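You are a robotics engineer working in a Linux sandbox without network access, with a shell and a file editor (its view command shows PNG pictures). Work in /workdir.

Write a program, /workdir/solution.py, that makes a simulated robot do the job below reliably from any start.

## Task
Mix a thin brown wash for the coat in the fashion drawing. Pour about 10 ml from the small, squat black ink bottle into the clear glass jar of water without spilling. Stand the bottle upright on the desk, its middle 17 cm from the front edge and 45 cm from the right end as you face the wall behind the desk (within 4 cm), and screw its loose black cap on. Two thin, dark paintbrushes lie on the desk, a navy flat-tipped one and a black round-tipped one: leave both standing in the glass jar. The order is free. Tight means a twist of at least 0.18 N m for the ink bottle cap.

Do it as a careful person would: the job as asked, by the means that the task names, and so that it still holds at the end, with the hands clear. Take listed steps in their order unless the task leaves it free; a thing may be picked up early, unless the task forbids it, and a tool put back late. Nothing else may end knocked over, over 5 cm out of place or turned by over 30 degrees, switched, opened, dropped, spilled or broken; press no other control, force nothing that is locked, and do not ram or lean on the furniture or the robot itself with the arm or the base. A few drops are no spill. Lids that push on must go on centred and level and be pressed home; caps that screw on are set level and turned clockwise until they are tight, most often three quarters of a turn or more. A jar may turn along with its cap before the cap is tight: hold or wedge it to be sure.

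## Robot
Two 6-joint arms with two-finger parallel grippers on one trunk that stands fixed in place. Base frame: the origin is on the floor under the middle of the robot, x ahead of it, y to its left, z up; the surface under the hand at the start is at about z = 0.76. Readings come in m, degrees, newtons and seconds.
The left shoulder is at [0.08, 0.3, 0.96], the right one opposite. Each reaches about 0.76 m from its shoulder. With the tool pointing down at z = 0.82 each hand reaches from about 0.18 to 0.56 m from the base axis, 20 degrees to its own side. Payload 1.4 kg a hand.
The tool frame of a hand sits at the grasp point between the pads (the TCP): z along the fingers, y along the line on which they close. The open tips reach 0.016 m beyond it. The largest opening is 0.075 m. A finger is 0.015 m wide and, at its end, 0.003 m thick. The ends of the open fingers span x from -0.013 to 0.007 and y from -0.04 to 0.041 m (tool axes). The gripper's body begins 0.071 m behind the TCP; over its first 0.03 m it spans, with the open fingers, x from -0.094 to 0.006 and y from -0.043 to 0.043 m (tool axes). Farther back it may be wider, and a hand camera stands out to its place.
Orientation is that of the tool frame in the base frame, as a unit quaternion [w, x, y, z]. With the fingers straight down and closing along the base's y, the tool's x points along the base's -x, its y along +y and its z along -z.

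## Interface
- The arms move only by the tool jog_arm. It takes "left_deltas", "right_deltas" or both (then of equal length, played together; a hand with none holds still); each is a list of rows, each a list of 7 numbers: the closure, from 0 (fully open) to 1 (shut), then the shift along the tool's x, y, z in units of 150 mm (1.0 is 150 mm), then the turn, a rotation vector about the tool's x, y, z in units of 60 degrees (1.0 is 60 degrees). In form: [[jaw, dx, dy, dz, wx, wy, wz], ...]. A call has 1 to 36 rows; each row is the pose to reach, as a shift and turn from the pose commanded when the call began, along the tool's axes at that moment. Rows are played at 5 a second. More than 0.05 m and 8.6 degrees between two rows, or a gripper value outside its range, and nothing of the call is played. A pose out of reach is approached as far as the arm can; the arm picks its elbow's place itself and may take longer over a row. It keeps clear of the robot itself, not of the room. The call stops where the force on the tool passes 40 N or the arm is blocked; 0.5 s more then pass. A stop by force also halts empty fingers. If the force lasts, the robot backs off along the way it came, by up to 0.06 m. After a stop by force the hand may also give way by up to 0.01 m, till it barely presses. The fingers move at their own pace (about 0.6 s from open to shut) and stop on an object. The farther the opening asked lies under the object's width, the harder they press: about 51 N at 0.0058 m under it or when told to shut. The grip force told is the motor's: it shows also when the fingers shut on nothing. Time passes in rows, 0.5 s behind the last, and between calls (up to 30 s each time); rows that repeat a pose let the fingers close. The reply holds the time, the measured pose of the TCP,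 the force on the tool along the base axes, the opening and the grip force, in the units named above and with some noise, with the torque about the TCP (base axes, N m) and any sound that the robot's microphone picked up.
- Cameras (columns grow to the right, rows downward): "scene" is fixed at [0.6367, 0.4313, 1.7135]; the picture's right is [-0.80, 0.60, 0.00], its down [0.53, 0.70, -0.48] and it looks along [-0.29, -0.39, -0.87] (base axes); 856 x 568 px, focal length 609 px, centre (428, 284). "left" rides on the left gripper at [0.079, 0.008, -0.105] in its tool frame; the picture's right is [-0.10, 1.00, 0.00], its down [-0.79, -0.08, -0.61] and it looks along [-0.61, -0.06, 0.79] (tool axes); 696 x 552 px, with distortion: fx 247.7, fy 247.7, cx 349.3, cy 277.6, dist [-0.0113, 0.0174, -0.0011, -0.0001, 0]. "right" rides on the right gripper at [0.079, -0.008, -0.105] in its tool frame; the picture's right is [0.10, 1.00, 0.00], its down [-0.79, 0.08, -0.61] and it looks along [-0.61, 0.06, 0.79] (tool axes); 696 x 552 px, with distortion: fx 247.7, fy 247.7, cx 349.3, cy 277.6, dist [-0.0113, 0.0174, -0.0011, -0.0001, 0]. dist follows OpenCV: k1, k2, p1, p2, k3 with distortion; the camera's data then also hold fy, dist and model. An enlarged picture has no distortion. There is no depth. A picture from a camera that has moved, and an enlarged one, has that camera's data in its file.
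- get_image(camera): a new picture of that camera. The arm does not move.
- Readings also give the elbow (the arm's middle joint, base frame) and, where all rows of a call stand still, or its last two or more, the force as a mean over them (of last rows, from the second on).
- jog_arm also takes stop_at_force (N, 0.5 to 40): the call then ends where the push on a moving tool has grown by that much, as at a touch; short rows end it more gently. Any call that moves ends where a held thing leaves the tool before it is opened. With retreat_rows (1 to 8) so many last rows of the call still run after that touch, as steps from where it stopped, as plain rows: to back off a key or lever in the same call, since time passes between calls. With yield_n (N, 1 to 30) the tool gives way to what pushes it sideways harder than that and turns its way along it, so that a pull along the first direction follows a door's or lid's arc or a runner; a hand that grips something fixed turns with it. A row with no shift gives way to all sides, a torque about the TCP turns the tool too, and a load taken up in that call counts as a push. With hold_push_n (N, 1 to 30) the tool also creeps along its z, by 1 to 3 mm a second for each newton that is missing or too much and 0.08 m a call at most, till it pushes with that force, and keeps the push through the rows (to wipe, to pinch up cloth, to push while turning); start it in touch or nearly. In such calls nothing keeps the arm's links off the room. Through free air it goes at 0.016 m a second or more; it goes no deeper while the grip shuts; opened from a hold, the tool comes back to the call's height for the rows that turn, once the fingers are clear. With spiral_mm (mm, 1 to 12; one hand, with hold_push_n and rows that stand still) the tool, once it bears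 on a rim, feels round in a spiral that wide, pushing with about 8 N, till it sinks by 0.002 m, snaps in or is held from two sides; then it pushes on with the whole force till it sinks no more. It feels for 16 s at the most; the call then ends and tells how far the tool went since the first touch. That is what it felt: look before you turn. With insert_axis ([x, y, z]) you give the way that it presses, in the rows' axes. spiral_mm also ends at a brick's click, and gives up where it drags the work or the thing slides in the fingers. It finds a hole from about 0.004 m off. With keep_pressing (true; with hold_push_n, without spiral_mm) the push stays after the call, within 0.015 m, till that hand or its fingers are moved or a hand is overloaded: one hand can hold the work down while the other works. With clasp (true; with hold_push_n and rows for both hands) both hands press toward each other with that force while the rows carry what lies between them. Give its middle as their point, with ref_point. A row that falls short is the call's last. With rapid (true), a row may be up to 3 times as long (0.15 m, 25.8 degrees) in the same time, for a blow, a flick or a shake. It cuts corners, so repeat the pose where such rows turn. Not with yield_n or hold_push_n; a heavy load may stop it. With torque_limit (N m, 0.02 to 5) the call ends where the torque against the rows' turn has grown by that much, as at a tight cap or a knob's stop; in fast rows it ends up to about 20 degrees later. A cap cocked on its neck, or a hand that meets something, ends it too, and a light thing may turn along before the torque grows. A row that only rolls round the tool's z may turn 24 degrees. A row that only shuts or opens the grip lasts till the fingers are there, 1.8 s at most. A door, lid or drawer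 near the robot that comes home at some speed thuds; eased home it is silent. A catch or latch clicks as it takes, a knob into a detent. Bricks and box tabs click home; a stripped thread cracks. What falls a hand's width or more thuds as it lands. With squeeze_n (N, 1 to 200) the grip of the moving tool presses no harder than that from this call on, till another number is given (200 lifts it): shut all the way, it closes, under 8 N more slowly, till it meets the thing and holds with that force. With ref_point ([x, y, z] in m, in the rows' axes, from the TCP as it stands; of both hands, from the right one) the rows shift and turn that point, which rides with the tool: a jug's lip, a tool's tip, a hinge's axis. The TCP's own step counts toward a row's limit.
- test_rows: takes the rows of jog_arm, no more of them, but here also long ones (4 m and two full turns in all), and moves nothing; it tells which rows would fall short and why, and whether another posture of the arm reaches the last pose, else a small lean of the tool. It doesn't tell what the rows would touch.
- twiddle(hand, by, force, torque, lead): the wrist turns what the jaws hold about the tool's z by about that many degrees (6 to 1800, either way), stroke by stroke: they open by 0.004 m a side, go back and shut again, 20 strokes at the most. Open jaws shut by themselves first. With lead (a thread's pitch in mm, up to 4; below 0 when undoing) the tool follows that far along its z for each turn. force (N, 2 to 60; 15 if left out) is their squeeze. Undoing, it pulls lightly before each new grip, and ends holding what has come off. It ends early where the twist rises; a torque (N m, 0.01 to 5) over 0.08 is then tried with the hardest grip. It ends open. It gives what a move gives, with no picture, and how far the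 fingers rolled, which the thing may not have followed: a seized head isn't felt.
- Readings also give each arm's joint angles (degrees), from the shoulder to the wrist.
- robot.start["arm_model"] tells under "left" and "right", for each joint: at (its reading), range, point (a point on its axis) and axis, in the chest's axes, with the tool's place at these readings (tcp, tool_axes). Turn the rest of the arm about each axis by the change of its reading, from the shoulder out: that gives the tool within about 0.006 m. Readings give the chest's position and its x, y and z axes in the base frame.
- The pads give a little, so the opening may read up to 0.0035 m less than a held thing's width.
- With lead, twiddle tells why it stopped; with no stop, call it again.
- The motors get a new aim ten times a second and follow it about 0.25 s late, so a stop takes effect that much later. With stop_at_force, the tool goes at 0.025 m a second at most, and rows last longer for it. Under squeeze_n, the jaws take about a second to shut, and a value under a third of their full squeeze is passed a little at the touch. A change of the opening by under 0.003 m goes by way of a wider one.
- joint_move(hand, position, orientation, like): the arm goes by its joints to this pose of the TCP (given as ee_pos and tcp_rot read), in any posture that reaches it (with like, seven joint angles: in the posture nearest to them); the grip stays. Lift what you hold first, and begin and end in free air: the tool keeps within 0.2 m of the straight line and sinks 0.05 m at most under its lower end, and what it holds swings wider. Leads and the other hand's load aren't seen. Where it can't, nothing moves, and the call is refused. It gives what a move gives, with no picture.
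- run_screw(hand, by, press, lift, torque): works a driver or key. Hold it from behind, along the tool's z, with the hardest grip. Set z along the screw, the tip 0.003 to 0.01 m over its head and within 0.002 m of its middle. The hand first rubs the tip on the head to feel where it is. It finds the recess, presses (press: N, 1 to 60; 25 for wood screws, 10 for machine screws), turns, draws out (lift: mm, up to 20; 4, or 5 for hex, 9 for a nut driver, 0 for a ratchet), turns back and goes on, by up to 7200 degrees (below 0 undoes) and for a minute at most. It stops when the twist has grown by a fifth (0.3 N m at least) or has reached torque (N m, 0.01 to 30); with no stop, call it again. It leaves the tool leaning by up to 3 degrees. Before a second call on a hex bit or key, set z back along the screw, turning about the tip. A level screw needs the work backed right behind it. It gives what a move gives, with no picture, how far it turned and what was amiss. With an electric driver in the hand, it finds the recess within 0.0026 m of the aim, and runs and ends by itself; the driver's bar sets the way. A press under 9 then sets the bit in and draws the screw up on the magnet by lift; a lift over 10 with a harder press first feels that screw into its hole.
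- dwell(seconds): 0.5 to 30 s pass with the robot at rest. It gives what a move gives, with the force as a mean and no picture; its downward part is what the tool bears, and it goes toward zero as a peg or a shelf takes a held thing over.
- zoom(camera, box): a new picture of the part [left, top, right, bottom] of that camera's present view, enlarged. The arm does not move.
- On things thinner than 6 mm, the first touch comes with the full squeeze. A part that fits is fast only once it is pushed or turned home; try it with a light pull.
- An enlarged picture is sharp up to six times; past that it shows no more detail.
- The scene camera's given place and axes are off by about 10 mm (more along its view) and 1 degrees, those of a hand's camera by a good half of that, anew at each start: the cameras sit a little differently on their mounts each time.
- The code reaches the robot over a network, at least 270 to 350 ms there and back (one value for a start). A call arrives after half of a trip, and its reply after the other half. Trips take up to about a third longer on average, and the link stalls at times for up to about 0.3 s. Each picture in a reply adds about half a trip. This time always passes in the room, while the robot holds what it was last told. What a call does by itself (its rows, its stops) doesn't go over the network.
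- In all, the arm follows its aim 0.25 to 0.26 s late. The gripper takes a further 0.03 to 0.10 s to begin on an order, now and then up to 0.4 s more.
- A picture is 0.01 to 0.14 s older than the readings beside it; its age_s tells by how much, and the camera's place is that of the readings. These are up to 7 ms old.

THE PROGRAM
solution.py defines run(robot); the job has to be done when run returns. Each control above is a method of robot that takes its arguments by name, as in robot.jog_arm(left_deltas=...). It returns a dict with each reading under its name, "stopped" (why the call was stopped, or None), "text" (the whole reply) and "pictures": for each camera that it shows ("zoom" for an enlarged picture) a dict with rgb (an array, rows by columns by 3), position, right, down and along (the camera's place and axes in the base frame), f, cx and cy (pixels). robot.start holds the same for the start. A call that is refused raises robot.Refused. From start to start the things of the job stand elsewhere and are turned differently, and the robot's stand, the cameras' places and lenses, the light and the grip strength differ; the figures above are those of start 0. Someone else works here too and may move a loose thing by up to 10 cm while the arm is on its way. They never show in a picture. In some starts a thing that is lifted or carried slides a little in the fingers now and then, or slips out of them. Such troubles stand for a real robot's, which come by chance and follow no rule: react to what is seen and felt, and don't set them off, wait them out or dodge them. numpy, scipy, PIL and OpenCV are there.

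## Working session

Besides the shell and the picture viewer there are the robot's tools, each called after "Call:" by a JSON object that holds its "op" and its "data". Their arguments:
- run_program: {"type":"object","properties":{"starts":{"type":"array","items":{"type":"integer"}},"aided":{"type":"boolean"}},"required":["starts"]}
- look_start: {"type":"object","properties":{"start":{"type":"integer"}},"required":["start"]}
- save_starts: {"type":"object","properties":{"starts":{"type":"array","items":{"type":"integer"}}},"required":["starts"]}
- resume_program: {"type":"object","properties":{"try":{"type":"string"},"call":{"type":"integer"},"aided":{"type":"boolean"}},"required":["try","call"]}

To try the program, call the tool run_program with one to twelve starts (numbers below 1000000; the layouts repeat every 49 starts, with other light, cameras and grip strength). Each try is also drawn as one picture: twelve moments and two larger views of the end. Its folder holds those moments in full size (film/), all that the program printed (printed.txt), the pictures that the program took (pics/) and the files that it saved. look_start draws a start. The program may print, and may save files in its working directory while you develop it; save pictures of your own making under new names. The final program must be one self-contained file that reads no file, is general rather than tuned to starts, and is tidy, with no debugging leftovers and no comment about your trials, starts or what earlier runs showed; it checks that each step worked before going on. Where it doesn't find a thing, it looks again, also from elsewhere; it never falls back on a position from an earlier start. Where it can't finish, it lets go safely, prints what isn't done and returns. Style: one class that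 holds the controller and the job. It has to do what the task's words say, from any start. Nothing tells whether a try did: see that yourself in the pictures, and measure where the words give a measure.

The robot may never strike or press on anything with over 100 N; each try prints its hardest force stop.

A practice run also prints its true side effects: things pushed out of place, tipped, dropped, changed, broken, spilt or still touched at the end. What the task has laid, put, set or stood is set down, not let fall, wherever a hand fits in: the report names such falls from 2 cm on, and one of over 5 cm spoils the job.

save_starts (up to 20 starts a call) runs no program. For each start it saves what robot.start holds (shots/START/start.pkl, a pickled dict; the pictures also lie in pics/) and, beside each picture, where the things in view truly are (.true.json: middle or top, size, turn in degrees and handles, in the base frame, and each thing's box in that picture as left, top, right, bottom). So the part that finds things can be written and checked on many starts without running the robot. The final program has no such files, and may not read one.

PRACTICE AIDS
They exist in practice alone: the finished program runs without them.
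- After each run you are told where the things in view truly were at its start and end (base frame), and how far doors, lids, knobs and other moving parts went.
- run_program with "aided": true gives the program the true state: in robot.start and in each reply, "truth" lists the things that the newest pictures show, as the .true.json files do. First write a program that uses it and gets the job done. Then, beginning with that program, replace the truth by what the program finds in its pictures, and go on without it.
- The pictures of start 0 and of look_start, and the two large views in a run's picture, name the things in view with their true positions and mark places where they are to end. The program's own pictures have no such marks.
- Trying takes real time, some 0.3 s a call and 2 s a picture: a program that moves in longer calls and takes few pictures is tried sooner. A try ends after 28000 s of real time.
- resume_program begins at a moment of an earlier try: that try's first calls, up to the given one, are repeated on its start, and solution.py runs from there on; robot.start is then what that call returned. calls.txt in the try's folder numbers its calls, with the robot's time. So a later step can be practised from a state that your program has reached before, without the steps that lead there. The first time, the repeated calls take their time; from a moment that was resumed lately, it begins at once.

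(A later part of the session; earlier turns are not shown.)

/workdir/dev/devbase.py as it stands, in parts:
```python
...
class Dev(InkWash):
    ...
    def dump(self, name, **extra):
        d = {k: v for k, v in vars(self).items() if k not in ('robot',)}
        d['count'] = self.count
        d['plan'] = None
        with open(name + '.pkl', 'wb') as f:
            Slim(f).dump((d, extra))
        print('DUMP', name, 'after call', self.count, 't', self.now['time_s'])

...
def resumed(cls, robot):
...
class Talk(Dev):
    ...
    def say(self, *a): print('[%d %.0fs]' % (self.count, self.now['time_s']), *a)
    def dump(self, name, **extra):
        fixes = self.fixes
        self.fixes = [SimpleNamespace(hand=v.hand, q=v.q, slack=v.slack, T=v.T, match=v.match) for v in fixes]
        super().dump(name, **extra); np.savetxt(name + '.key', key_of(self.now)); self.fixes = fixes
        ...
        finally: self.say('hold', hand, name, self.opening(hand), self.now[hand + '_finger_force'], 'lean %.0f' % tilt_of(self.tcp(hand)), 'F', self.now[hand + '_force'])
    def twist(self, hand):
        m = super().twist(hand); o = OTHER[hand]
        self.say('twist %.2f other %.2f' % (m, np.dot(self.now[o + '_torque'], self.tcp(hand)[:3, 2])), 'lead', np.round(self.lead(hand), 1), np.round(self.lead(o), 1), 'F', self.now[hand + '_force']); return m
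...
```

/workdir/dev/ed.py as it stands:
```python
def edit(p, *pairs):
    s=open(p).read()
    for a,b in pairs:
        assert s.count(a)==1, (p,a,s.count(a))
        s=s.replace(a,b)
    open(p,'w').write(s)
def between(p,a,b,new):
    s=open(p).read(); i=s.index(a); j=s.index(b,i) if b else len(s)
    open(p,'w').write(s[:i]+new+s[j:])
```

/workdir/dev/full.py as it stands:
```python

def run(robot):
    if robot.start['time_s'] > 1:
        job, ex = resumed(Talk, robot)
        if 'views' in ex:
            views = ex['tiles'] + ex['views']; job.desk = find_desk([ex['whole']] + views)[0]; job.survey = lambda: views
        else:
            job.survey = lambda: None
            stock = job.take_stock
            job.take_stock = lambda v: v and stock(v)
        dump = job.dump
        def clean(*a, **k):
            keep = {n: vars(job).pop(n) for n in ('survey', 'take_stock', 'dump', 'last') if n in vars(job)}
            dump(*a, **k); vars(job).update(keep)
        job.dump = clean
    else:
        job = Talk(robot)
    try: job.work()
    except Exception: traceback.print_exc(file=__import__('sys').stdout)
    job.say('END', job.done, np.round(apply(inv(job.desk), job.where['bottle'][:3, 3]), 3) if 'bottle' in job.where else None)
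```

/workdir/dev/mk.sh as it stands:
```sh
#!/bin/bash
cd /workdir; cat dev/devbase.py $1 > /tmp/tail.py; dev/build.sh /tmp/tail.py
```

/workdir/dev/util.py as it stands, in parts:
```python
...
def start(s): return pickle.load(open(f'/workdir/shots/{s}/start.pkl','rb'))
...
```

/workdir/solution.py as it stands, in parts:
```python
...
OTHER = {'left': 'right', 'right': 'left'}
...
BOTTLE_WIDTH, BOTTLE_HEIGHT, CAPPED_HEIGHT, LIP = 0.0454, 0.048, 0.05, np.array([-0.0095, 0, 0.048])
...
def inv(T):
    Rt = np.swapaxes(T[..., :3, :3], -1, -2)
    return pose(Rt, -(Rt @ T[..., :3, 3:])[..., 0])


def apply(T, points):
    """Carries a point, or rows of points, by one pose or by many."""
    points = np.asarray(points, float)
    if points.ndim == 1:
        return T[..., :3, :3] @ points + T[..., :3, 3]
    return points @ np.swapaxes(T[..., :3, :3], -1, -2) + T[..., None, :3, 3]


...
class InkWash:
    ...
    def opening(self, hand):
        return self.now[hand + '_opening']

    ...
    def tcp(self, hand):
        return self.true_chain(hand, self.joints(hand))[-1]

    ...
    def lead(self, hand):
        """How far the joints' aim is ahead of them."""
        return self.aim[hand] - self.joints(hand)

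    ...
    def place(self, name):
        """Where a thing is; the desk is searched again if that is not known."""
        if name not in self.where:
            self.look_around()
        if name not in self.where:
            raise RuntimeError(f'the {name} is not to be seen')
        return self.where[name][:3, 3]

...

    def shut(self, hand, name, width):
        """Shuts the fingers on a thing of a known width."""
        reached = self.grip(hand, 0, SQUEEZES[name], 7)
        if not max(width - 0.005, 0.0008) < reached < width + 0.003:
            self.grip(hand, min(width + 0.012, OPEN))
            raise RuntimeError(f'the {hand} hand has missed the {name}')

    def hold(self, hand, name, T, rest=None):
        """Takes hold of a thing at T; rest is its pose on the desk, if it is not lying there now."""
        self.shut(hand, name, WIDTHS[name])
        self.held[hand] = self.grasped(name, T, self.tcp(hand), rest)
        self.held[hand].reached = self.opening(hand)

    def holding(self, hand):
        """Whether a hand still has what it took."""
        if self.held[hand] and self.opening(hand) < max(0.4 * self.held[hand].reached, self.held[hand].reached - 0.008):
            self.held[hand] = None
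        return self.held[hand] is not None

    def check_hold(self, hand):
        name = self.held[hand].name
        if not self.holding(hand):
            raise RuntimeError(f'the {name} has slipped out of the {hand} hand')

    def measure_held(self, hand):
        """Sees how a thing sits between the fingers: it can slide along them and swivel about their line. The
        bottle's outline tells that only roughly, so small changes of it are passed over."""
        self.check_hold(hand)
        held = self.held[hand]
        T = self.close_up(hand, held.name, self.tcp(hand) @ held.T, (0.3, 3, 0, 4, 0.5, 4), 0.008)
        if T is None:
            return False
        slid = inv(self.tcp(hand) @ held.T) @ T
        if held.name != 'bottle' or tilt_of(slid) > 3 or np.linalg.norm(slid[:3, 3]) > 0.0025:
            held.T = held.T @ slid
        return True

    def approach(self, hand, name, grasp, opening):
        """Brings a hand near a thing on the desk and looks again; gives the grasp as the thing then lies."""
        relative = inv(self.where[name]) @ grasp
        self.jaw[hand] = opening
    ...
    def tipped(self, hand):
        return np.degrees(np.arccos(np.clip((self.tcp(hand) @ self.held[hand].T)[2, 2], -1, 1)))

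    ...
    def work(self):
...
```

```bash
cd /workdir && python3 - <<'E'
import sys; sys.path.insert(0,'dev')
from ed import *
between('dev/devbase.py', "    def twist(self, hand):", None, '''    def shut(self, hand, name, width):
        try: return super().shut(hand, name, width)
        finally: self.say('shut', hand, name, self.opening(hand), self.now[hand + '_finger_force'], 'M', self.now[hand + '_torque'])
    def twist(self, hand):
        m = super().twist(hand); o = OTHER[hand]
        if getattr(self, 'said', None) != self.count:
            self.say('twist %.2f other %.2f' % (m, self.now[o + '_torque'][2]), 'lead', np.round(self.lead(hand), 1), np.round(self.lead(o), 1), 'F', self.now[hand + '_force'], self.now[o + '_force'], 'M', self.now[hand + '_torque'], 'open', self.opening(hand), self.opening(o))
        self.said = self.count
        return m
    def bear_down(self, hand, force):
        super().bear_down(hand, force); h = self.held[hand]
        self.say('press', force, self.now[hand + '_force'], 'M', self.now[hand + '_torque'], 'z %.1f' % (((self.tcp(hand) @ h.T) if h else self.tcp(hand))[2, 3] * 1000 - 760))
    def tip(self, hand, *a):
        super().tip(hand, *a); self.say('tip', a, '%.1f' % self.tipped(hand), 'lip', np.round((apply(self.tcp(hand) @ self.held[hand].T, LIP) - self.place('jar')) * 1000, 1))
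    def take_stock(self, views):
        super().take_stock(views); self.say('stock', {k: np.round(T[:3, 3], 3).tolist() for k, T in self.where.items()}, 'level %.4f' % (self.level or 0), 'cap z', self.where['cap'][2, 2] if 'cap' in self.where else None)
    def count_standing(self, *a):
        n = super().count_standing(*a); self.say('standing', n); return n
    def attempt(self, step, *a):
        if self.now['time_s'] - self.t0 > LIMIT: raise SystemError('time')
        def logged(*a):
            try: step(*a)
            except Exception:
                traceback.print_exc(file=__import__('sys').stdout, limit=-4); raise
        super().attempt(logged, *a)
        if self.troubled:
            self.troubles += 1; self.dump('trouble%03d' % self.count)
            if self.troubles > TROUBLES: raise SystemError('troubles')
    def recover(self):
        try: super().recover()
        except Exception:
            traceback.print_exc(file=__import__('sys').stdout, limit=-4); raise


def staged(name):
    def method(self, *a, **k):
        if name in STAGES: self.dump('%s%03d' % (name, self.count))
        self.say('>', name, *[x for x in a if isinstance(x, str)])
        return getattr(super(Talk, self), name)(*a, **k)
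    setattr(Talk, name, method)
STAGES = ('pour', 'start_cap', 'run_cap_down', 'tighten_cap', 'stand_bottle', 'stand_brush')
for _n in STAGES + ('pick', 'put', 'drag_cap', 'hand_over', 'lay_cap_on', 'turn_cap', 'carry', 'let_go', 'look_around'): staged(_n)
LIMIT, TROUBLES = 1000, 4
''')
edit('dev/devbase.py', ("        fixes = self.fixes\n", "        fixes = self.fixes; vars(self).pop('last', None)\n"))
open('dev/full.py','w').write('''
def run(robot):
    job = resumed(Talk, robot)[0] if robot.start['time_s'] > 1 else Talk(robot)
    job.t0, job.troubles = robot.start['time_s'], 0
    try: job.work()
    except Exception: traceback.print_exc(file=__import__('sys').stdout, limit=-2)
    job.say('END', job.done, np.round(apply(inv(job.desk), job.where['bottle'][:3, 3]), 3) if 'bottle' in job.where else None)
''')
E
dev/mk.sh dev/full.py; tail -60 solution.py | head -5; sed -n 1,40p runs/016_start15/printed.txt | cut -c1-200
```

```text
built
        for views, M, sup in got:
            D = inv(T) @ M
            for i, v in enumerate(views): marked('c%03d_%d_%s' % (self.count, i, name[:5]), v, M, self.shape(name))
            self.say('close', hand, name, 'held' if self.held[hand] and self.held[hand].name == name else '', 'sup %.2f' % sup, np.round(D[:3, 3] * 1000, 1), np.round(turn_of(D[:3, :3]), 1), 'at', np.round(M[:3, 3], 4), 'tilt %.1f' % tilt_of(M), self.true(name) or '')
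        return N
resuming /workdir/runs/012_start15/survey.key 0.00029999999999996696
[61 133s] stock {'jar': [0.476, 0.046, 0.76], 'bottle': [0.447, -0.359, 0.76], 'cap': [0.666, 0.036, 0.76], 'navy brush': [0.419, 0.066, 0.762]} level 0.8220 cap z 1.0
DUMP pour061 after call 61 t 133.1
[61 133s] > pour
[61 133s] > pick right bottle
[62 133s] jar moved 0.4 [0.476 0.045 0.76 ] ([0.476, 0.05, 0.814], 75.0, 0)
[66 164s] close right bottle  sup 0.80 [0.5 0.8 0.6] [ 0.  0. -0.] at [ 0.448 -0.358  0.761] tilt 0.0 ([0.451, -0.356, 0.784], 164.0, 0)
[68 168s] close right bottle  sup 0.87 [ 0.   0.5 -1.1] [-0. -0. -0.] at [ 0.448 -0.358  0.759] tilt 0.0 ([0.451, -0.356, 0.784], 164.0, 0)
[70 173s] hold right bottle 0.0449 27.2 lean 0 F [0.4, -1.6, 2.1]
[72 176s] close right bottle held sup 0.84 [-0.4 -0.2  0.5] [ 0.1  0.9 -0. ] at [ 0.444 -0.356  0.824] tilt 1.3 ([0.447, -0.355, 0.848], 164.0, 1)
[73 180s] STOPPED stopped in row 13 (right hand): the held thing left the tool; the commanded pose is now the measured one
Trying again: the right hand was stopped: stopped in row 13 (right hand): the held thing left the tool; the commanded pose is now the measured one.
Traceback (most recent call last):
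  File "solution.py", line 2184, in method
    return getattr(super(Talk, self), name)(*a, **k)
           ~~~~~~~~~~~~~~~~~~~~~~~~~~~~~~~~^^^^^^^^^
  File "solution.py", line 1677, in pour
    self.travel(hand, self.pouring(hand, self.held[hand], heading, np.zeros(())), level=True, speed=0.7)
    ~~~~~~~~~~~^^^^^^^^^^^^^^^^^^^^^^^^^^^^^^^^^^^^^^^^^^^^^^^^^^^^^^^^^^^^^^^^^^^^^^^^^^^^^^^^^^^^^^^^^
  File "solution.py", line 1059, in travel
    raise RuntimeError(f'the {hand} hand was stopped: {stopped}')
RuntimeError: the right hand was stopped: stopped in row 13 (right hand): the held thing left the tool; the commanded pose is now the measured one
DUMP trouble073 after call 73 t 179.7
[76 186s] > look_around
[116 276s] stock {'jar': [0.476, 0.046, 0.76], 'bottle': [0.422, -0.305, 0.76], 'cap': [0.666, 0.036, 0.76], 'navy brush': [0.42, 0.066, 0.762]} level 0.8222 cap z 1.0
DUMP pour116 after call 116 t 275.7
[116 276s] > pour
[116 276s] > pick right bottle
[117 276s] jar moved 0.4 [0.476 0.046 0.76 ] ([0.476, 0.05, 0.814], 75.0, 0)
[121 298s] close right bottle  sup 0.80 [0.2 0.8 0.7] [0. 0. 0.] at [ 0.422 -0.305  0.761] tilt 0.0 ([0.425, -0.302, 0.784], -160.0, 0)
[126 304s] close right bottle  sup 0.79 [ 0.1  0.1 -0.1] [ 0.  0. -0.] at [ 0.422 -0.304  0.761] tilt 0.0 ([0.425, -0.302, 0.784], -160.0, 0)
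[132 313s] hold right bottle 0.0444 27.4 lean 0 F [-1.1, -0.7, 1.3]
[134 316s] close right bottle held sup 0.88 [-0.8 -0.1 -0.2] [0.  0.3 0. ] at [ 0.419 -0.303  0.826] tilt 0.7 ([0.421, -0.302, 0.849], -159.0, 1)
[137 327s] jar moved 0.2 [0.476 0.045 0.76 ] ([0.476, 0.05, 0.814], 75.0, 0)
[138 327s] close right bottle held sup 0.86 [-0.4  0.  -0. ] [ 0.   0.6 -0. ] at [ 0.402 -0.006  0.878] tilt 0.7 ([0.402, -0.002, 0.902], 20.0, 0)
[140 332s] close right bottle held sup 0.84 [-0.4 -0.  -0.3] [ 0.  1. -0.] at [0.484 0.094 0.884] tilt 52.4 ([0.478, 0.08, 0.899], 8.0, 54)
[141 332s] jar moved 22.6 [0.499 0.05  0.76 ] ([0.476, 0.05, 0.814], 75.0, 0)
Trying again: the bottle is not safely over the jar.
Traceback (most recent call last):
  File "solution.py", line 2003, in work
```

Call:
{"op": "run_program", "data": {"starts": [1,2,4,5,13,23,25,43], "aided": true}}

```text
start 1: the program did not end by itself; ended at 463 s after 202 calls; force stops 0; side effects: none; picture: runs/017_start1/film.png
truly, at the start (base frame, m): ink bottle middle [0.529, -0.216, 0.784], turned 132.0 degrees; jar of clean water middle [0.462, 0.209, 0.814], turned 101.0 degrees; front right of the desk top [0.43, -0.25, 0.76], turned -90.0 degrees; navy flat brush middle [0.369, 0.12, 0.763], turned -90.0 degrees; black round brush middle [0.53, 0.32, 0.763], turned 90.0 degrees; eraser middle [0.6, -0.4, 0.766], turned -70.0 degrees; green sketching pencil middle [0.605, -0.214, 0.764], turned 7.0 degrees; blunt red pencil middle [0.637, -0.225, 0.764], turned 6.0 degrees; cap of the burnt sienna tube middle [0.643, 0.519, 0.772], turned -90.0 degrees; hair dryer middle [0.785, -0.321, 0.787], turned -91.0 degrees; coat study middle [0.745, 0.288, 0.76], its own corners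 [[0.598, 0.395, 0.76], [0.595, 0.185, 0.76], [0.892, 0.181, 0.76], [0.895, 0.391, 0.76]], 100% lying open; ink bottle cap middle [0.714, 0.092, 0.766], turned -90.0 degrees; navy fine liner middle [0.706, 0.06, 0.765], turned -48.0 degrees; hair dryer's key middle [0.799, -0.366, 0.804], slid to -0.0 (shut 0.0, open 0.002); long yellow brush middle [0.706, 0.044, 0.765], turned 132.0 degrees; green paint palette middle [0.755, 0.502, 0.762], turned -91.0 degrees
truly, at the end (base frame, m): ink bottle middle [0.386, -0.12, 0.784], turned -152.0 degrees; jar of clean water middle [0.462, 0.209, 0.814], turned 101.0 degrees; front right of the desk top [0.43, -0.25, 0.76], turned -90.0 degrees; navy flat brush middle [0.369, 0.12, 0.763], turned -90.0 degrees; black round brush middle [0.53, 0.32, 0.763], turned 90.0 degrees
truly, parts that move: hair dryer's key slides from 0 (shut) to 2 (open) mm: -0 at the start, -0 to -0 on the way, -0 at the end; warm lamp head turns from -35 (shut) to 35 (open) degrees: -0 at the start, -0 to -0 on the way, -0 at the end
, 0.901], -157.0, 0)
[121 271s] tip (np.float64(60.0), 55, 0.6) 54.6 lip [  5.    8.5 156. ]
[122 271s] close left bottle held sup 0.98 [-2.4 -0.2  0.5] [0.  0.4 0. ] at [0.495 0.256 0.894] tilt 54.2 ([0.478, 0.239, 0.908], -172.0, 54)
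[123 275s] tip (np.float64(60.0), 70, 0.3) 69.6 lip [  4.4   6.1 145.5]
[124 282s] tip (np.float64(60.0), 82, 0.06) 81.4 lip [  2.3   6.7 135.8]
[125 282s] close left bottle held sup 0.80 [-1.8 -0.1  0.4] [ 0.  -0.6 -0. ] at [0.495 0.259 0.896] tilt 82.0 ([0.475, 0.238, 0.899], 162.0, 81)
[126 289s] tip (np.float64(60.0), 90.5, 0.06) 90.2 lip [  4.4   6.2 130.5]
[128 301s] tip (np.float64(60.0), 0, 0.6) 0.2 lip [-75.1  21.6 165.5]
[128 301s] > put left
[129 301s] close left bottle held sup 0.87 [-2.1 -0.1  0.9] [ 0.  -0.5 -0. ] at [0.397 0.238 0.878] tilt 0.4 ([0.39, 0.238, 0.902], -158.0, 1)
[131 307s] close left bottle held sup 0.89 [-2.  -0.1  0.9] [ 0.  -0.5 -0. ] at [ 0.4   -0.117  0.796] tilt 0.3 ([0.391, -0.116, 0.82], -152.0, 0)
[134 313s] press 4 [0.2, 0.7, 5.1] M [-0.01, -0.06, 0.04] z -1.4
[135 314s] press 0.5 [8.3, -7.0, -0.3] M [0.04, -0.01, -0.06] z 0.1
[135 314s] > let_go left
[137 318s] press 0 [-0.5, 1.6, -0.6] M [-0.02, 0.01, -0.01] z 20.6
[139 320s] close left bottle  sup 0.79 [-2.3 -2.1 -0.4] [ 0.  0. -0.] at [ 0.397 -0.122  0.76 ] tilt 0.0 ([0.386, -0.12, 0.784], -152.0, 0)
DUMP start_cap139 after call 139 t 319.9
[139 320s] > start_cap
[139 320s] > drag_cap left
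[140 320s] jar moved 1.2 [0.469 0.209 0.76 ] ([0.462, 0.209, 0.814], 101.0, 0)
[144 330s] close left cap  sup 0.76 [-0.3  1.  -2.7] [0. 0. 0.] at [0.723 0.094 0.757] tilt 0.0 ([0.714, 0.092, 0.766], -90.0, 180)
[159 360s] close left cap  sup 0.00 [0. 0. 0.] [0. 0. 0.] at [0.653 0.116 0.757] tilt 0.0 ([0.667, 0.165, 0.774], 87.0, 90)
Traceback (most recent call last):
  File "solution.py", line 1811, in turn_cap_over
    if not self.drag_cap(OTHER[hand]):
           ~~~~~~~~~~~~~^^^^^^^^^^^^^
  File "solution.py", line 2336, in method
    return getattr(super(Talk, self), name)(*a, **k)
           ~~~~~~~~~~~~~~~~~~~~~~~~~~~~~~~~^^^^^^^^^
  File "solution.py", line 1761, in drag_cap
    self.recheck(hand, 'cap')
    ~~~~~~~~~~~~^^^^^^^^^^^^^
  File "solution.py", line 1433, in recheck
    raise RuntimeError(f'the {name} is not where it was')
RuntimeError: the cap is not where it was
Trouble: the cap is not where it was.
DUMP trouble159 after call 159 t 360.0
DUMP start_cap163 after call 163 t 371.4
[163 371s] > start_cap
[163 371s] > look_around

start 2: the program ran to its end; ended at 993 s after 390 calls; force stops 0; side effects: none; picture: runs/017_start2/film.png
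truly, at the start (base frame, m): ink bottle middle [0.521, -0.237, 0.784], turned 170.0 degrees; jar of clean water middle [0.391, -0.056, 0.814], turned 138.0 degrees; front right of the desk top [0.43, -0.3, 0.76], turned -90.0 degrees; navy flat brush middle [0.369, 0.07, 0.763], turned -90.0 degrees; black round brush middle [0.53, 0.27, 0.763], turned 90.0 degrees; green sketching pencil middle [0.605, -0.264, 0.764], turned 7.0 degrees; blunt red pencil middle [0.637, -0.275, 0.764], turned 6.0 degrees; eraser middle [0.6, -0.45, 0.766], turned -70.0 degrees; coat study middle [0.745, 0.238, 0.76], its own corners [[0.598, 0.345, 0.76], [0.595, 0.135, 0.76], [0.892, 0.131, 0.76], [0.895, 0.341, 0.76]], 100% lying open; hair dryer middle [0.785, -0.371, 0.787], turned -91.0 degrees; green paint palette middle [0.755, 0.452, 0.762], turned -91.0 degrees; cap of the olive green tube middle [0.613, 0.639, 0.775], turned -101.0 degrees; hair dryer's key middle [0.799, -0.416, 0.804], slid to -0.0 (shut 0.0, open 0.002); ink bottle cap middle [0.714, 0.042, 0.766], turned -90.0 degrees; tube of olive green paint middle [0.666, 0.629, 0.768], turned -101.0 degrees; long yellow brush middle [0.706, -0.006, 0.765], turned 132.0 degrees
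truly, at the end (base frame, m): ink bottle middle [0.465, -0.15, 0.784], turned -92.0 degrees; jar of clean water middle [0.391, -0.056, 0.814], turned 138.0 degrees; front right of the desk top [0.43, -0.3, 0.76], turned -90.0 degrees; navy flat brush middle [0.394, -0.06, 0.864], turned 60.0 degrees; black round brush middle [0.393, -0.064, 0.832], turned 6.0 degrees; eraser middle [0.6, -0.45, 0.766], turned -70.0 degrees
truly, parts that move: hair dryer's key slides from 0 (shut) to 2 (open) mm: -0 at the start, -0 to -0 on the way, -0 at the end; warm lamp head turns from -35 (shut) to 35 (open) degrees: -0 at the start, -0 to -0 on the way, -0 at the end
e 0.0443 58.2 M [-0.03, 0.09, -0.01]
[305 762s] hold right bottle 0.0443 58.2 lean 0 F [-1.0, -0.6, 0.9]
[306 765s] > put right
[307 765s] close right bottle held sup 0.98 [-1.1  0.1  0.2] [-0.  -0.3  0. ] at [ 0.351 -0.259  0.79 ] tilt 0.9 ([0.351, -0.262, 0.814], 163.0, 0)
[309 773s] close right bottle held sup 0.96 [-1.3  0.   0.3] [-0.  -0.3 -0. ] at [ 0.467 -0.145  0.793] tilt 0.4 ([0.468, -0.151, 0.819], -92.0, 0)
[314 782s] press 4 [-0.5, 0.3, 4.2] M [-0.1, -0.09, -0.04] z -2.6
[315 784s] press 0.5 [-3.1, -1.6, 0.0] M [-0.03, -0.02, 0.03] z -1.6
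[315 784s] > let_go right
[317 787s] press 0 [2.0, -0.1, 0.1] M [0.03, 0.03, 0.03] z 25.3
[319 790s] close right bottle  sup 0.97 [-1.5  0.6  0.1] [-0. -0. -0.] at [ 0.463 -0.144  0.759] tilt 0.0 ([0.465, -0.15, 0.784], -92.0, 0)
DUMP stand_brush319 after call 319 t 789.7
[319 790s] > stand_brush black brush
[319 790s] > pick left black brush
[321 798s] jar moved 0.5 [ 0.389 -0.052  0.76 ] ([0.391, -0.056, 0.814], 138.0, 0)
[331 814s] close left black brush  sup 0.73 [-0. -1. -1.] [-0.4 -0.  -0. ] at [0.446 0.275 0.762] tilt 90.0 ([0.53, 0.27, 0.763], 90.0, 90)
[340 832s] shut left black brush 0.0029 35.7 M [0.02, 0.03, 0.0]
[340 832s] hold left black brush 0.0029 35.7 lean 9 F [-0.4, 0.3, -0.1]
[342 834s] close left black brush held sup 0.87 [-0.9 -0.4 -0.2] [ 0.1  0.2 -0. ] at [0.44  0.275 0.79 ] tilt 89.2 ([0.525, 0.27, 0.791], 90.0, 91)
[345 845s] jar moved 0.7 [ 0.388 -0.053  0.76 ] ([0.391, -0.056, 0.814], 138.0, 0)
[350 886s] > let_go left
[358 913s] standing 2
DUMP stand_brush358 after call 358 t 912.6
[358 913s] > stand_brush navy brush
[358 913s] > pick right navy brush
[359 913s] jar moved 0.4 [ 0.388 -0.052  0.76 ] ([0.391, -0.056, 0.814], 138.0, 0)
[365 929s] close right navy brush  sup 0.71 [-0.  -0.5  0.2] [-0.4 -0.  -0. ] at [0.463 0.074 0.762] tilt 90.0 ([0.369, 0.07, 0.763], -90.0, 90)
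[377 951s] shut right navy brush 0.0029 35.9 M [0.0, 0.03, -0.04]
[377 951s] hold right navy brush 0.0029 35.9 lean 10 F [0.0, 1.5, -0.8]
[379 954s] close right navy brush held sup 0.16 [ 1.  -0.  -1.2] [0.  1.7 0. ] at [0.462 0.071 0.79 ] tilt 87.9 ([0.368, 0.067, 0.79], -91.0, 90)
[382 965s] jar moved 0.2 [ 0.388 -0.052  0.76 ] ([0.391, -0.056, 0.814], 138.0, 0)
[383 970s] > let_go right
[390 990s] standing 2
The job is done.
[390 990s] END {'cap screwed down', 'navy brush in the jar', 'cap on', 'black brush in the jar', 'desk surveyed', 'ink poured', 'cap tight', 'bottle in its place'} [0.166 0.45  0.759]

start 4: the program did not end by itself; ended at 1120 s after 408 calls; force stops 0; side effects: something was spilt; picture: runs/017_start4/film.png
truly, at the start (base frame, m): ink bottle middle [0.491, -0.372, 0.784], turned 77.0 degrees; jar of clean water middle [0.503, 0.09, 0.814], turned 42.0 degrees; front right of the desk top [0.43, -0.35, 0.76], turned -90.0 degrees; navy flat brush middle [0.369, 0.02, 0.763], turned -90.0 degrees; black round brush middle [0.53, 0.22, 0.763], turned 90.0 degrees; green sketching pencil middle [0.605, -0.314, 0.764], turned 7.0 degrees; blunt red pencil middle [0.637, -0.325, 0.764], turned 6.0 degrees; eraser middle [0.6, -0.5, 0.766], turned -70.0 degrees; cap of the olive green tube middle [0.613, 0.589, 0.775], turned -101.0 degrees; coat study middle [0.745, 0.188, 0.76], its own corners [[0.598, 0.295, 0.76], [0.595, 0.085, 0.76], [0.892, 0.081, 0.76], [0.895, 0.291, 0.76]], 100% lying open; hair dryer middle [0.785, -0.421, 0.787], turned -91.0 degrees; green paint palette middle [0.755, 0.402, 0.762], turned -91.0 degrees; tube of olive green paint middle [0.666, 0.579, 0.768], turned -101.0 degrees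; long yellow brush middle [0.706, -0.056, 0.765], turned 132.0 degrees; charcoal pencil middle [0.728, -0.082, 0.764], turned -37.0 degrees; navy fine liner middle [0.706, -0.04, 0.765], turned -48.0 degrees
truly, at the end (base frame, m): ink bottle middle [0.448, -0.199, 0.784], turned -148.0 degrees; jar of clean water middle [0.503, 0.09, 0.814], turned 42.0 degrees; front right of the desk top [0.43, -0.35, 0.76], turned -90.0 degrees; navy flat brush middle [0.369, 0.02, 0.763], turned -90.0 degrees; black round brush middle [0.53, 0.22, 0.763], turned 90.0 degrees; cap of the burnt sienna tube middle [0.643, 0.419, 0.772], turned -90.0 degrees; cap of the olive green tube middle [0.613, 0.589, 0.775], turned -101.0 degrees; cap of the burnt umber tube middle [0.603, 0.715, 0.775], turned -94.0 degrees
truly, parts that move: hair dryer's key slides from 0 (shut) to 2 (open) mm: -0 at the start, -0 to -0 on the way, -0 at the end; warm lamp head turns from -35 (shut) to 35 (open) degrees: -0 at the start, -0 to -0 on the way, -0 at the end

    self.place('cap')
    ~~~~~~~~~~^^^^^^^
  File "solution.py", line 1338, in place
    raise RuntimeError(f'the {name} is not to be seen')
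RuntimeError: the cap is not to be seen
Trouble: the cap is not to be seen.
DUMP trouble210 after call 210 t 510.5
DUMP start_cap212 after call 212 t 525.5
[212 526s] > start_cap
[212 526s] > look_around
[250 609s] stock {'bottle': [0.454, -0.195, 0.76], 'cap': [0.63, 0.835, 0.772], 'black brush': [0.456, 0.223, 0.762], 'navy brush': [0.472, 0.023, 0.762]} level 0.8227 cap z -1.0
[250 609s] > carry cap
Traceback (most recent call last):
  File "solution.py", line 1894, in start_cap
    self.fetch_cap(hand)
    ~~~~~~~~~~~~~~^^^^^^
  File "solution.py", line 1828, in fetch_cap
    self.carry('cap', *self.working_spots(hand, 'cap'))
    ~~~~~~~~~~^^^^^^^^^^^^^^^^^^^^^^^^^^^^^^^^^^^^^^^^^
  File "solution.py", line 2336, in method
    return getattr(super(Talk, self), name)(*a, **k)
           ~~~~~~~~~~~~~~~~~~~~~~~~~~~~~~~~^^^^^^^^^
  File "solution.py", line 1629, in carry
    raise RuntimeError(f'the {name} cannot be brought to its place')
RuntimeError: the cap cannot be brought to its place
Trouble: the cap cannot be brought to its place.
DUMP trouble250 after call 250 t 609.4
DUMP start_cap252 after call 252 t 630.1
[252 630s] > start_cap
[252 630s] > look_around
[291 732s] stock {'bottle': [0.454, -0.195, 0.76], 'black brush': [0.456, 0.223, 0.762], 'navy brush': [0.472, 0.023, 0.762]} level 0.8227 cap z None
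[291 732s] > look_around
[329 849s] stock {'bottle': [0.454, -0.195, 0.76], 'black brush': [0.456, 0.223, 0.762], 'navy brush': [0.472, 0.023, 0.762]} level 0.8227 cap z None
Traceback (most recent call last):
  File "solution.py", line 2336, in method
    return getattr(super(Talk, self), name)(*a, **k)
           ~~~~~~~~~~~~~~~~~~~~~~~~~~~~~~~~^^^^^^^^^
  File "solution.py", line 1894, in start_cap
    self.fetch_cap(hand)
    ~~~~~~~~~~~~~~^^^^^^
  File "solution.py", line 1817, in fetch_cap
    self.place('cap')
    ~~~~~~~~~~^^^^^^^
  File "solution.py", line 1338, in place
    raise RuntimeError(f'the {name} is not to be seen')
RuntimeError: the cap is not to be seen
Trouble: the cap is not to be seen.
DUMP trouble329 after call 329 t 848.8
DUMP start_cap331 after call 331 t 867.2
[331 867s] > start_cap
[331 867s] > look_around
[370 969s] stock {'bottle': [0.454, -0.195, 0.76], 'black brush': [0.455, 0.223, 0.762], 'navy brush': [0.473, 0.023, 0.762]} level 0.8227 cap z None
[370 969s] > look_around

start 5: the program did not end by itself; ended at 664 s after 293 calls; force stops 0; side effects: something was spilt; picture: runs/017_start5/film.png
truly, at the start (base frame, m): ink bottle middle [0.734, -0.225, 0.784], turned 180.0 degrees; jar of clean water middle [0.483, -0.129, 0.814], turned 174.0 degrees; front right of the desk top [0.693, -0.297, 0.76], turned -45.0 degrees; navy flat brush middle [0.389, -0.078, 0.763], turned -45.0 degrees; black round brush middle [0.361, 0.177, 0.763], turned 135.0 degrees; cap of the burnt sienna tube middle [0.3, 0.398, 0.772], turned -45.0 degrees; coat study middle [0.535, 0.306, 0.76], its own corners [[0.356, 0.278, 0.76], [0.502, 0.127, 0.76], [0.715, 0.334, 0.76], [0.569, 0.485, 0.76]], 100% lying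 open; green paint palette middle [0.391, 0.465, 0.762], turned -46.0 degrees; rinse cup middle [0.583, 0.418, 0.807], turned -45.0 degrees; tube of burnt sienna paint middle [0.586, 0.489, 0.776], turned -73.0 degrees; paint spatula middle [0.497, 0.516, 0.772], turned 13.0 degrees; tube of olive green paint middle [0.203, 0.527, 0.768], turned -56.0 degrees; ink bottle cap middle [0.652, 0.146, 0.766], turned -45.0 degrees; cap of the olive green tube middle [0.158, 0.497, 0.775], turned -56.0 degrees; navy fine liner middle [0.669, 0.117, 0.765], turned -3.0 degrees; wide red brush middle [0.737, 0.364, 0.765], turned 47.0 degrees
truly, at the end (base frame, m): ink bottle middle [0.338, -0.032, 0.784], turned -103.0 degrees; jar of clean water middle [0.483, -0.129, 0.814], turned 174.0 degrees; front right of the desk top [0.693, -0.297, 0.76], turned -45.0 degrees; navy flat brush middle [0.389, -0.078, 0.763], turned -45.0 degrees; black round brush middle [0.361, 0.177, 0.763], turned 135.0 degrees; tube of olive green paint middle [0.203, 0.527, 0.768], turned -56.0 degrees; tube of yellow ochre paint middle [0.171, 0.6, 0.768], turned -43.0 degrees; cap of the yellow ochre tube middle [0.134, 0.561, 0.775], turned -43.0 degrees; cap of the olive green tube middle [0.158, 0.497, 0.775], turned -56.0 degrees; tube of burnt umber paint middle [0.103, 0.614, 0.768], turned -49.0 degrees; cap of the burnt sienna tube middle [0.3, 0.398, 0.772], turned -45.0 degrees; green paint palette middle [0.391, 0.465, 0.762], turned -46.0 degrees; cap of the burnt umber tube middle [0.063, 0.579, 0.775], turned -49.0 degrees; tube of titanium white paint middle [0.072, 0.676, 0.768], turned -46.0 degrees; cap of the titanium white tube middle [0.034, 0.639, 0.775], turned -46.0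 degrees; paint rag middle [0.163, 0.797, 0.768], its own corners [[0.062, 0.781, 0.763], [0.158, 0.709, 0.763], [0.263, 0.804, 0.766], [0.154, 0.899, 0.764]], 89% lying open
truly, parts that move: daylight lamp head turns from -35 (shut) to 35 (open) degrees: -0 at the start, -0 to -0 on the way, -0 at the end; warm lamp head turns from -35 (shut) to 35 (open) degrees: -0 at the start, -0 to -0 on the way, -0 at the end
 0.338 -0.03   0.76 ] tilt 0.0 ([0.342, -0.032, 0.784], -76.0, 0)
[178 391s] close right cap held sup 0.69 [-0.6  0.1  1. ] [-0. -0.  0.] at [ 0.336 -0.029  0.845] tilt 0.2 ([0.343, -0.031, 0.843], 85.0, 1)
[179 391s] close right bottle  sup 0.56 [-0.2 -0.9 -0.3] [ 0. -0. -0.] at [ 0.338 -0.03   0.76 ] tilt 0.0 ([0.342, -0.032, 0.784], -76.0, 0)
[189 404s] press 6 [-1.6, -2.4, 9.2] M [0.03, 0.02, 0.0] z 54.8
[190 406s] press 10 [1.2, 1.3, 12.9] M [0.02, 0.22, 0.04] z 54.5
[190 406s] > turn_cap right
[191 408s] press 14 [-0.7, -1.9, 15.7] M [0.03, 0.13, -0.01] z 53.9
[193 417s] press 0 [0.9, 0.5, 0.2] M [0.03, -0.01, 0.02] z 47.7
[193 417s] > let_go right
DUMP run_cap_down195 after call 195 t 421.4
[195 421s] > run_cap_down
[198 429s] close right bottle  sup 0.74 [-1.4  0.9  0.8] [ 0. -0. -0.] at [ 0.335 -0.031  0.761] tilt 0.0 ([0.339, -0.032, 0.784], -80.0, 0)
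[203 436s] close right bottle  sup 0.73 [ 0.4 -0.2  0.6] [ 0. -0.  0.] at [ 0.335 -0.032  0.761] tilt 0.0 ([0.339, -0.032, 0.784], -80.0, 0)
[205 440s] shut right cap 0.0257 44.6 M [-0.01, 0.09, -0.01]
[205 440s] hold right cap 0.0257 44.6 lean 0 F [-0.9, -0.1, 1.2]
[205 440s] > turn_cap right
[206 442s] press 14 [-1.9, -2.7, 13.6] M [-0.02, 0.05, 0.05] z 49.3
[208 454s] press 0 [-1.1, -0.7, 1.0] M [0.05, 0.0, 0.01] z 49.6
[208 454s] > let_go right
[211 458s] close right bottle  sup 0.81 [-0.6  1.  -0.8] [-0. -0. -0.] at [ 0.333 -0.03   0.759] tilt 0.0 ([0.338, -0.032, 0.784], -103.0, 0)
DUMP tighten_cap211 after call 211 t 457.7
[211 458s] > tighten_cap
Traceback (most recent call last):
  File "solution.py", line 2336, in method
    return getattr(super(Talk, self), name)(*a, **k)
           ~~~~~~~~~~~~~~~~~~~~~~~~~~~~~~~~^^^^^^^^^
  File "solution.py", line 1979, in tighten_cap
    self.confirm_jar(hand)
    ~~~~~~~~~~~~~~~~^^^^^^
  File "solution.py", line 2294, in confirm_jar
    d = super().confirm_jar(*a); self.say('jar moved %.1f' % (d * 1000), np.round(self.place('jar'), 4), self.true('jar') or ''); return d
  File "solution.py", line 1415, in confirm_jar
    raise RuntimeError('the jar is not where it was')
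RuntimeError: the jar is not where it was
Trouble: the jar is not where it was.
DUMP trouble212 after call 212 t 457.7
DUMP tighten_cap215 after call 215 t 466.8
[215 467s] > tighten_cap
[215 467s] > look_around
[254 559s] stock {'bottle': [0.332, -0.032, 0.76], 'black brush': [0.299, 0.122, 0.762], 'navy brush': [0.452, -0.008, 0.762]} level 0.8225 cap z None
[254 559s] > look_around

start 13: the program ran to its end; ended at 1079 s after 444 calls; force stops 0; side effects: none; picture: runs/017_start13/film.png
truly, at the start (base frame, m): ink bottle middle [0.408, -0.288, 0.784], turned -83.0 degrees; jar of clean water middle [0.403, 0.037, 0.814], turned 73.0 degrees; front right of the desk top [0.33, -0.25, 0.76], turned -90.0 degrees; navy flat brush middle [0.269, 0.12, 0.763], turned -90.0 degrees; black round brush middle [0.43, 0.32, 0.763], turned 90.0 degrees; green sketching pencil middle [0.505, -0.214, 0.764], turned 7.0 degrees; eraser middle [0.5, -0.4, 0.766], turned -70.0 degrees; blunt red pencil middle [0.537, -0.225, 0.764], turned 6.0 degrees; hair dryer middle [0.685, -0.321, 0.787], turned -91.0 degrees; coat study middle [0.645, 0.288, 0.76], its own corners [[0.498, 0.395, 0.76], [0.495, 0.185, 0.76], [0.792, 0.181, 0.76], [0.795, 0.391, 0.76]], 100% lying open; cap of the burnt sienna tube middle [0.543, 0.519, 0.772], turned -90.0 degrees; hair dryer's key middle [0.699, -0.366, 0.804], slid to -0.0 (shut 0.0, open 0.002); ink bottle cap middle [0.614, 0.092, 0.766], turned -90.0 degrees; navy fine liner middle [0.606, 0.06, 0.765], turned -48.0 degrees; long yellow brush middle [0.606, 0.044, 0.765], turned 132.0 degrees; green paint palette middle [0.655, 0.502, 0.762], turned -91.0 degrees
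truly, at the end (base frame, m): ink bottle middle [0.369, -0.101, 0.784], turned 86.0 degrees; front right of the desk top [0.33, -0.25, 0.76], turned -90.0 degrees; navy flat brush middle [0.269, 0.12, 0.763], turned -90.0 degrees; black round brush middle [0.288, -0.066, 0.762], turned -30.0 degrees; eraser middle [0.5, -0.4, 0.766], turned -70.0 degrees
truly, parts that move: hair dryer's key slides from 0 (shut) to 2 (open) mm: -0 at the start, -0 to -0 on the way, -0 at the end; warm lamp head turns from -35 (shut) to 35 (open) degrees: -0 at the start, -0 to -0 on the way, -0 at the end
left black brush  sup 0.75 [ 0.  -0.5 -0.2] [-0.3  0.   0. ] at [0.321 0.002 0.762] tilt 90.0 ([0.288, -0.066, 0.762], -30.0, 90)
DUMP stand_brush359 after call 359 t 815.6
[359 816s] > stand_brush black brush
[359 816s] > look_around
[397 912s] stock {'jar': [0.633, 0.152, 0.76], 'bottle': [0.36, -0.103, 0.76], 'black brush': [0.319, -0.001, 0.762], 'navy brush': [0.361, 0.119, 0.762]} level 0.8221 cap z None
[402 940s] standing 0
[402 940s] > pick left black brush
Traceback (most recent call last):
  File "solution.py", line 2336, in method
    return getattr(super(Talk, self), name)(*a, **k)
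           ~~~~~~~~~~~~~~~~~~~~~~~~~~~~~~~~^^^^^^^^^
  File "solution.py", line 1587, in pick
    self.confirm_jar(OTHER[hand])
    ~~~~~~~~~~~~~~~~^^^^^^^^^^^^^
  File "solution.py", line 2294, in confirm_jar
    d = super().confirm_jar(*a); self.say('jar moved %.1f' % (d * 1000), np.round(self.place('jar'), 4), self.true('jar') or ''); return d
  File "solution.py", line 1415, in confirm_jar
    raise RuntimeError('the jar is not where it was')
RuntimeError: the jar is not where it was
Trouble: the jar is not where it was.
DUMP trouble403 after call 403 t 939.5
DUMP stand_brush405 after call 405 t 945.7
[405 946s] > stand_brush black brush
[405 946s] > look_around
[444 1079s] stock {'bottle': [0.361, -0.103, 0.76], 'black brush': [0.319, -0.001, 0.762], 'navy brush': [0.36, 0.118, 0.762]} level 0.8221 cap z None
Traceback (most recent call last):
  File "solution.py", line 2091, in stand_brush
    if name in self.where or self.count_standing() <= others:
                             ~~~~~~~~~~~~~~~~~~~^^
  File "solution.py", line 2315, in count_standing
    n = super().count_standing(*a); self.say('standing', n); return n
  File "solution.py", line 2056, in count_standing
    jar = self.place('jar')
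  File "solution.py", line 1338, in place
    raise RuntimeError(f'the {name} is not to be seen')
RuntimeError: the jar is not to be seen
Trouble: the jar is not to be seen.
DUMP trouble444 after call 444 t 1078.8
Traceback (most recent call last):
  File "solution.py", line 2137, in work
    self.attempt(*step)
    ~~~~~~~~~~~~^^^^^^^
  File "solution.py", line 2317, in attempt
    if self.now['time_s'] - self.t0 > LIMIT: raise SystemError('time')
                                             ^^^^^^^^^^^^^^^^^^^^^^^^^
SystemError: time
[444 1079s] END {'bottle in its place', 'ink poured', 'cap screwed down', 'cap tight', 'cap on', 'desk surveyed'} [0.169 0.449 0.76 ]

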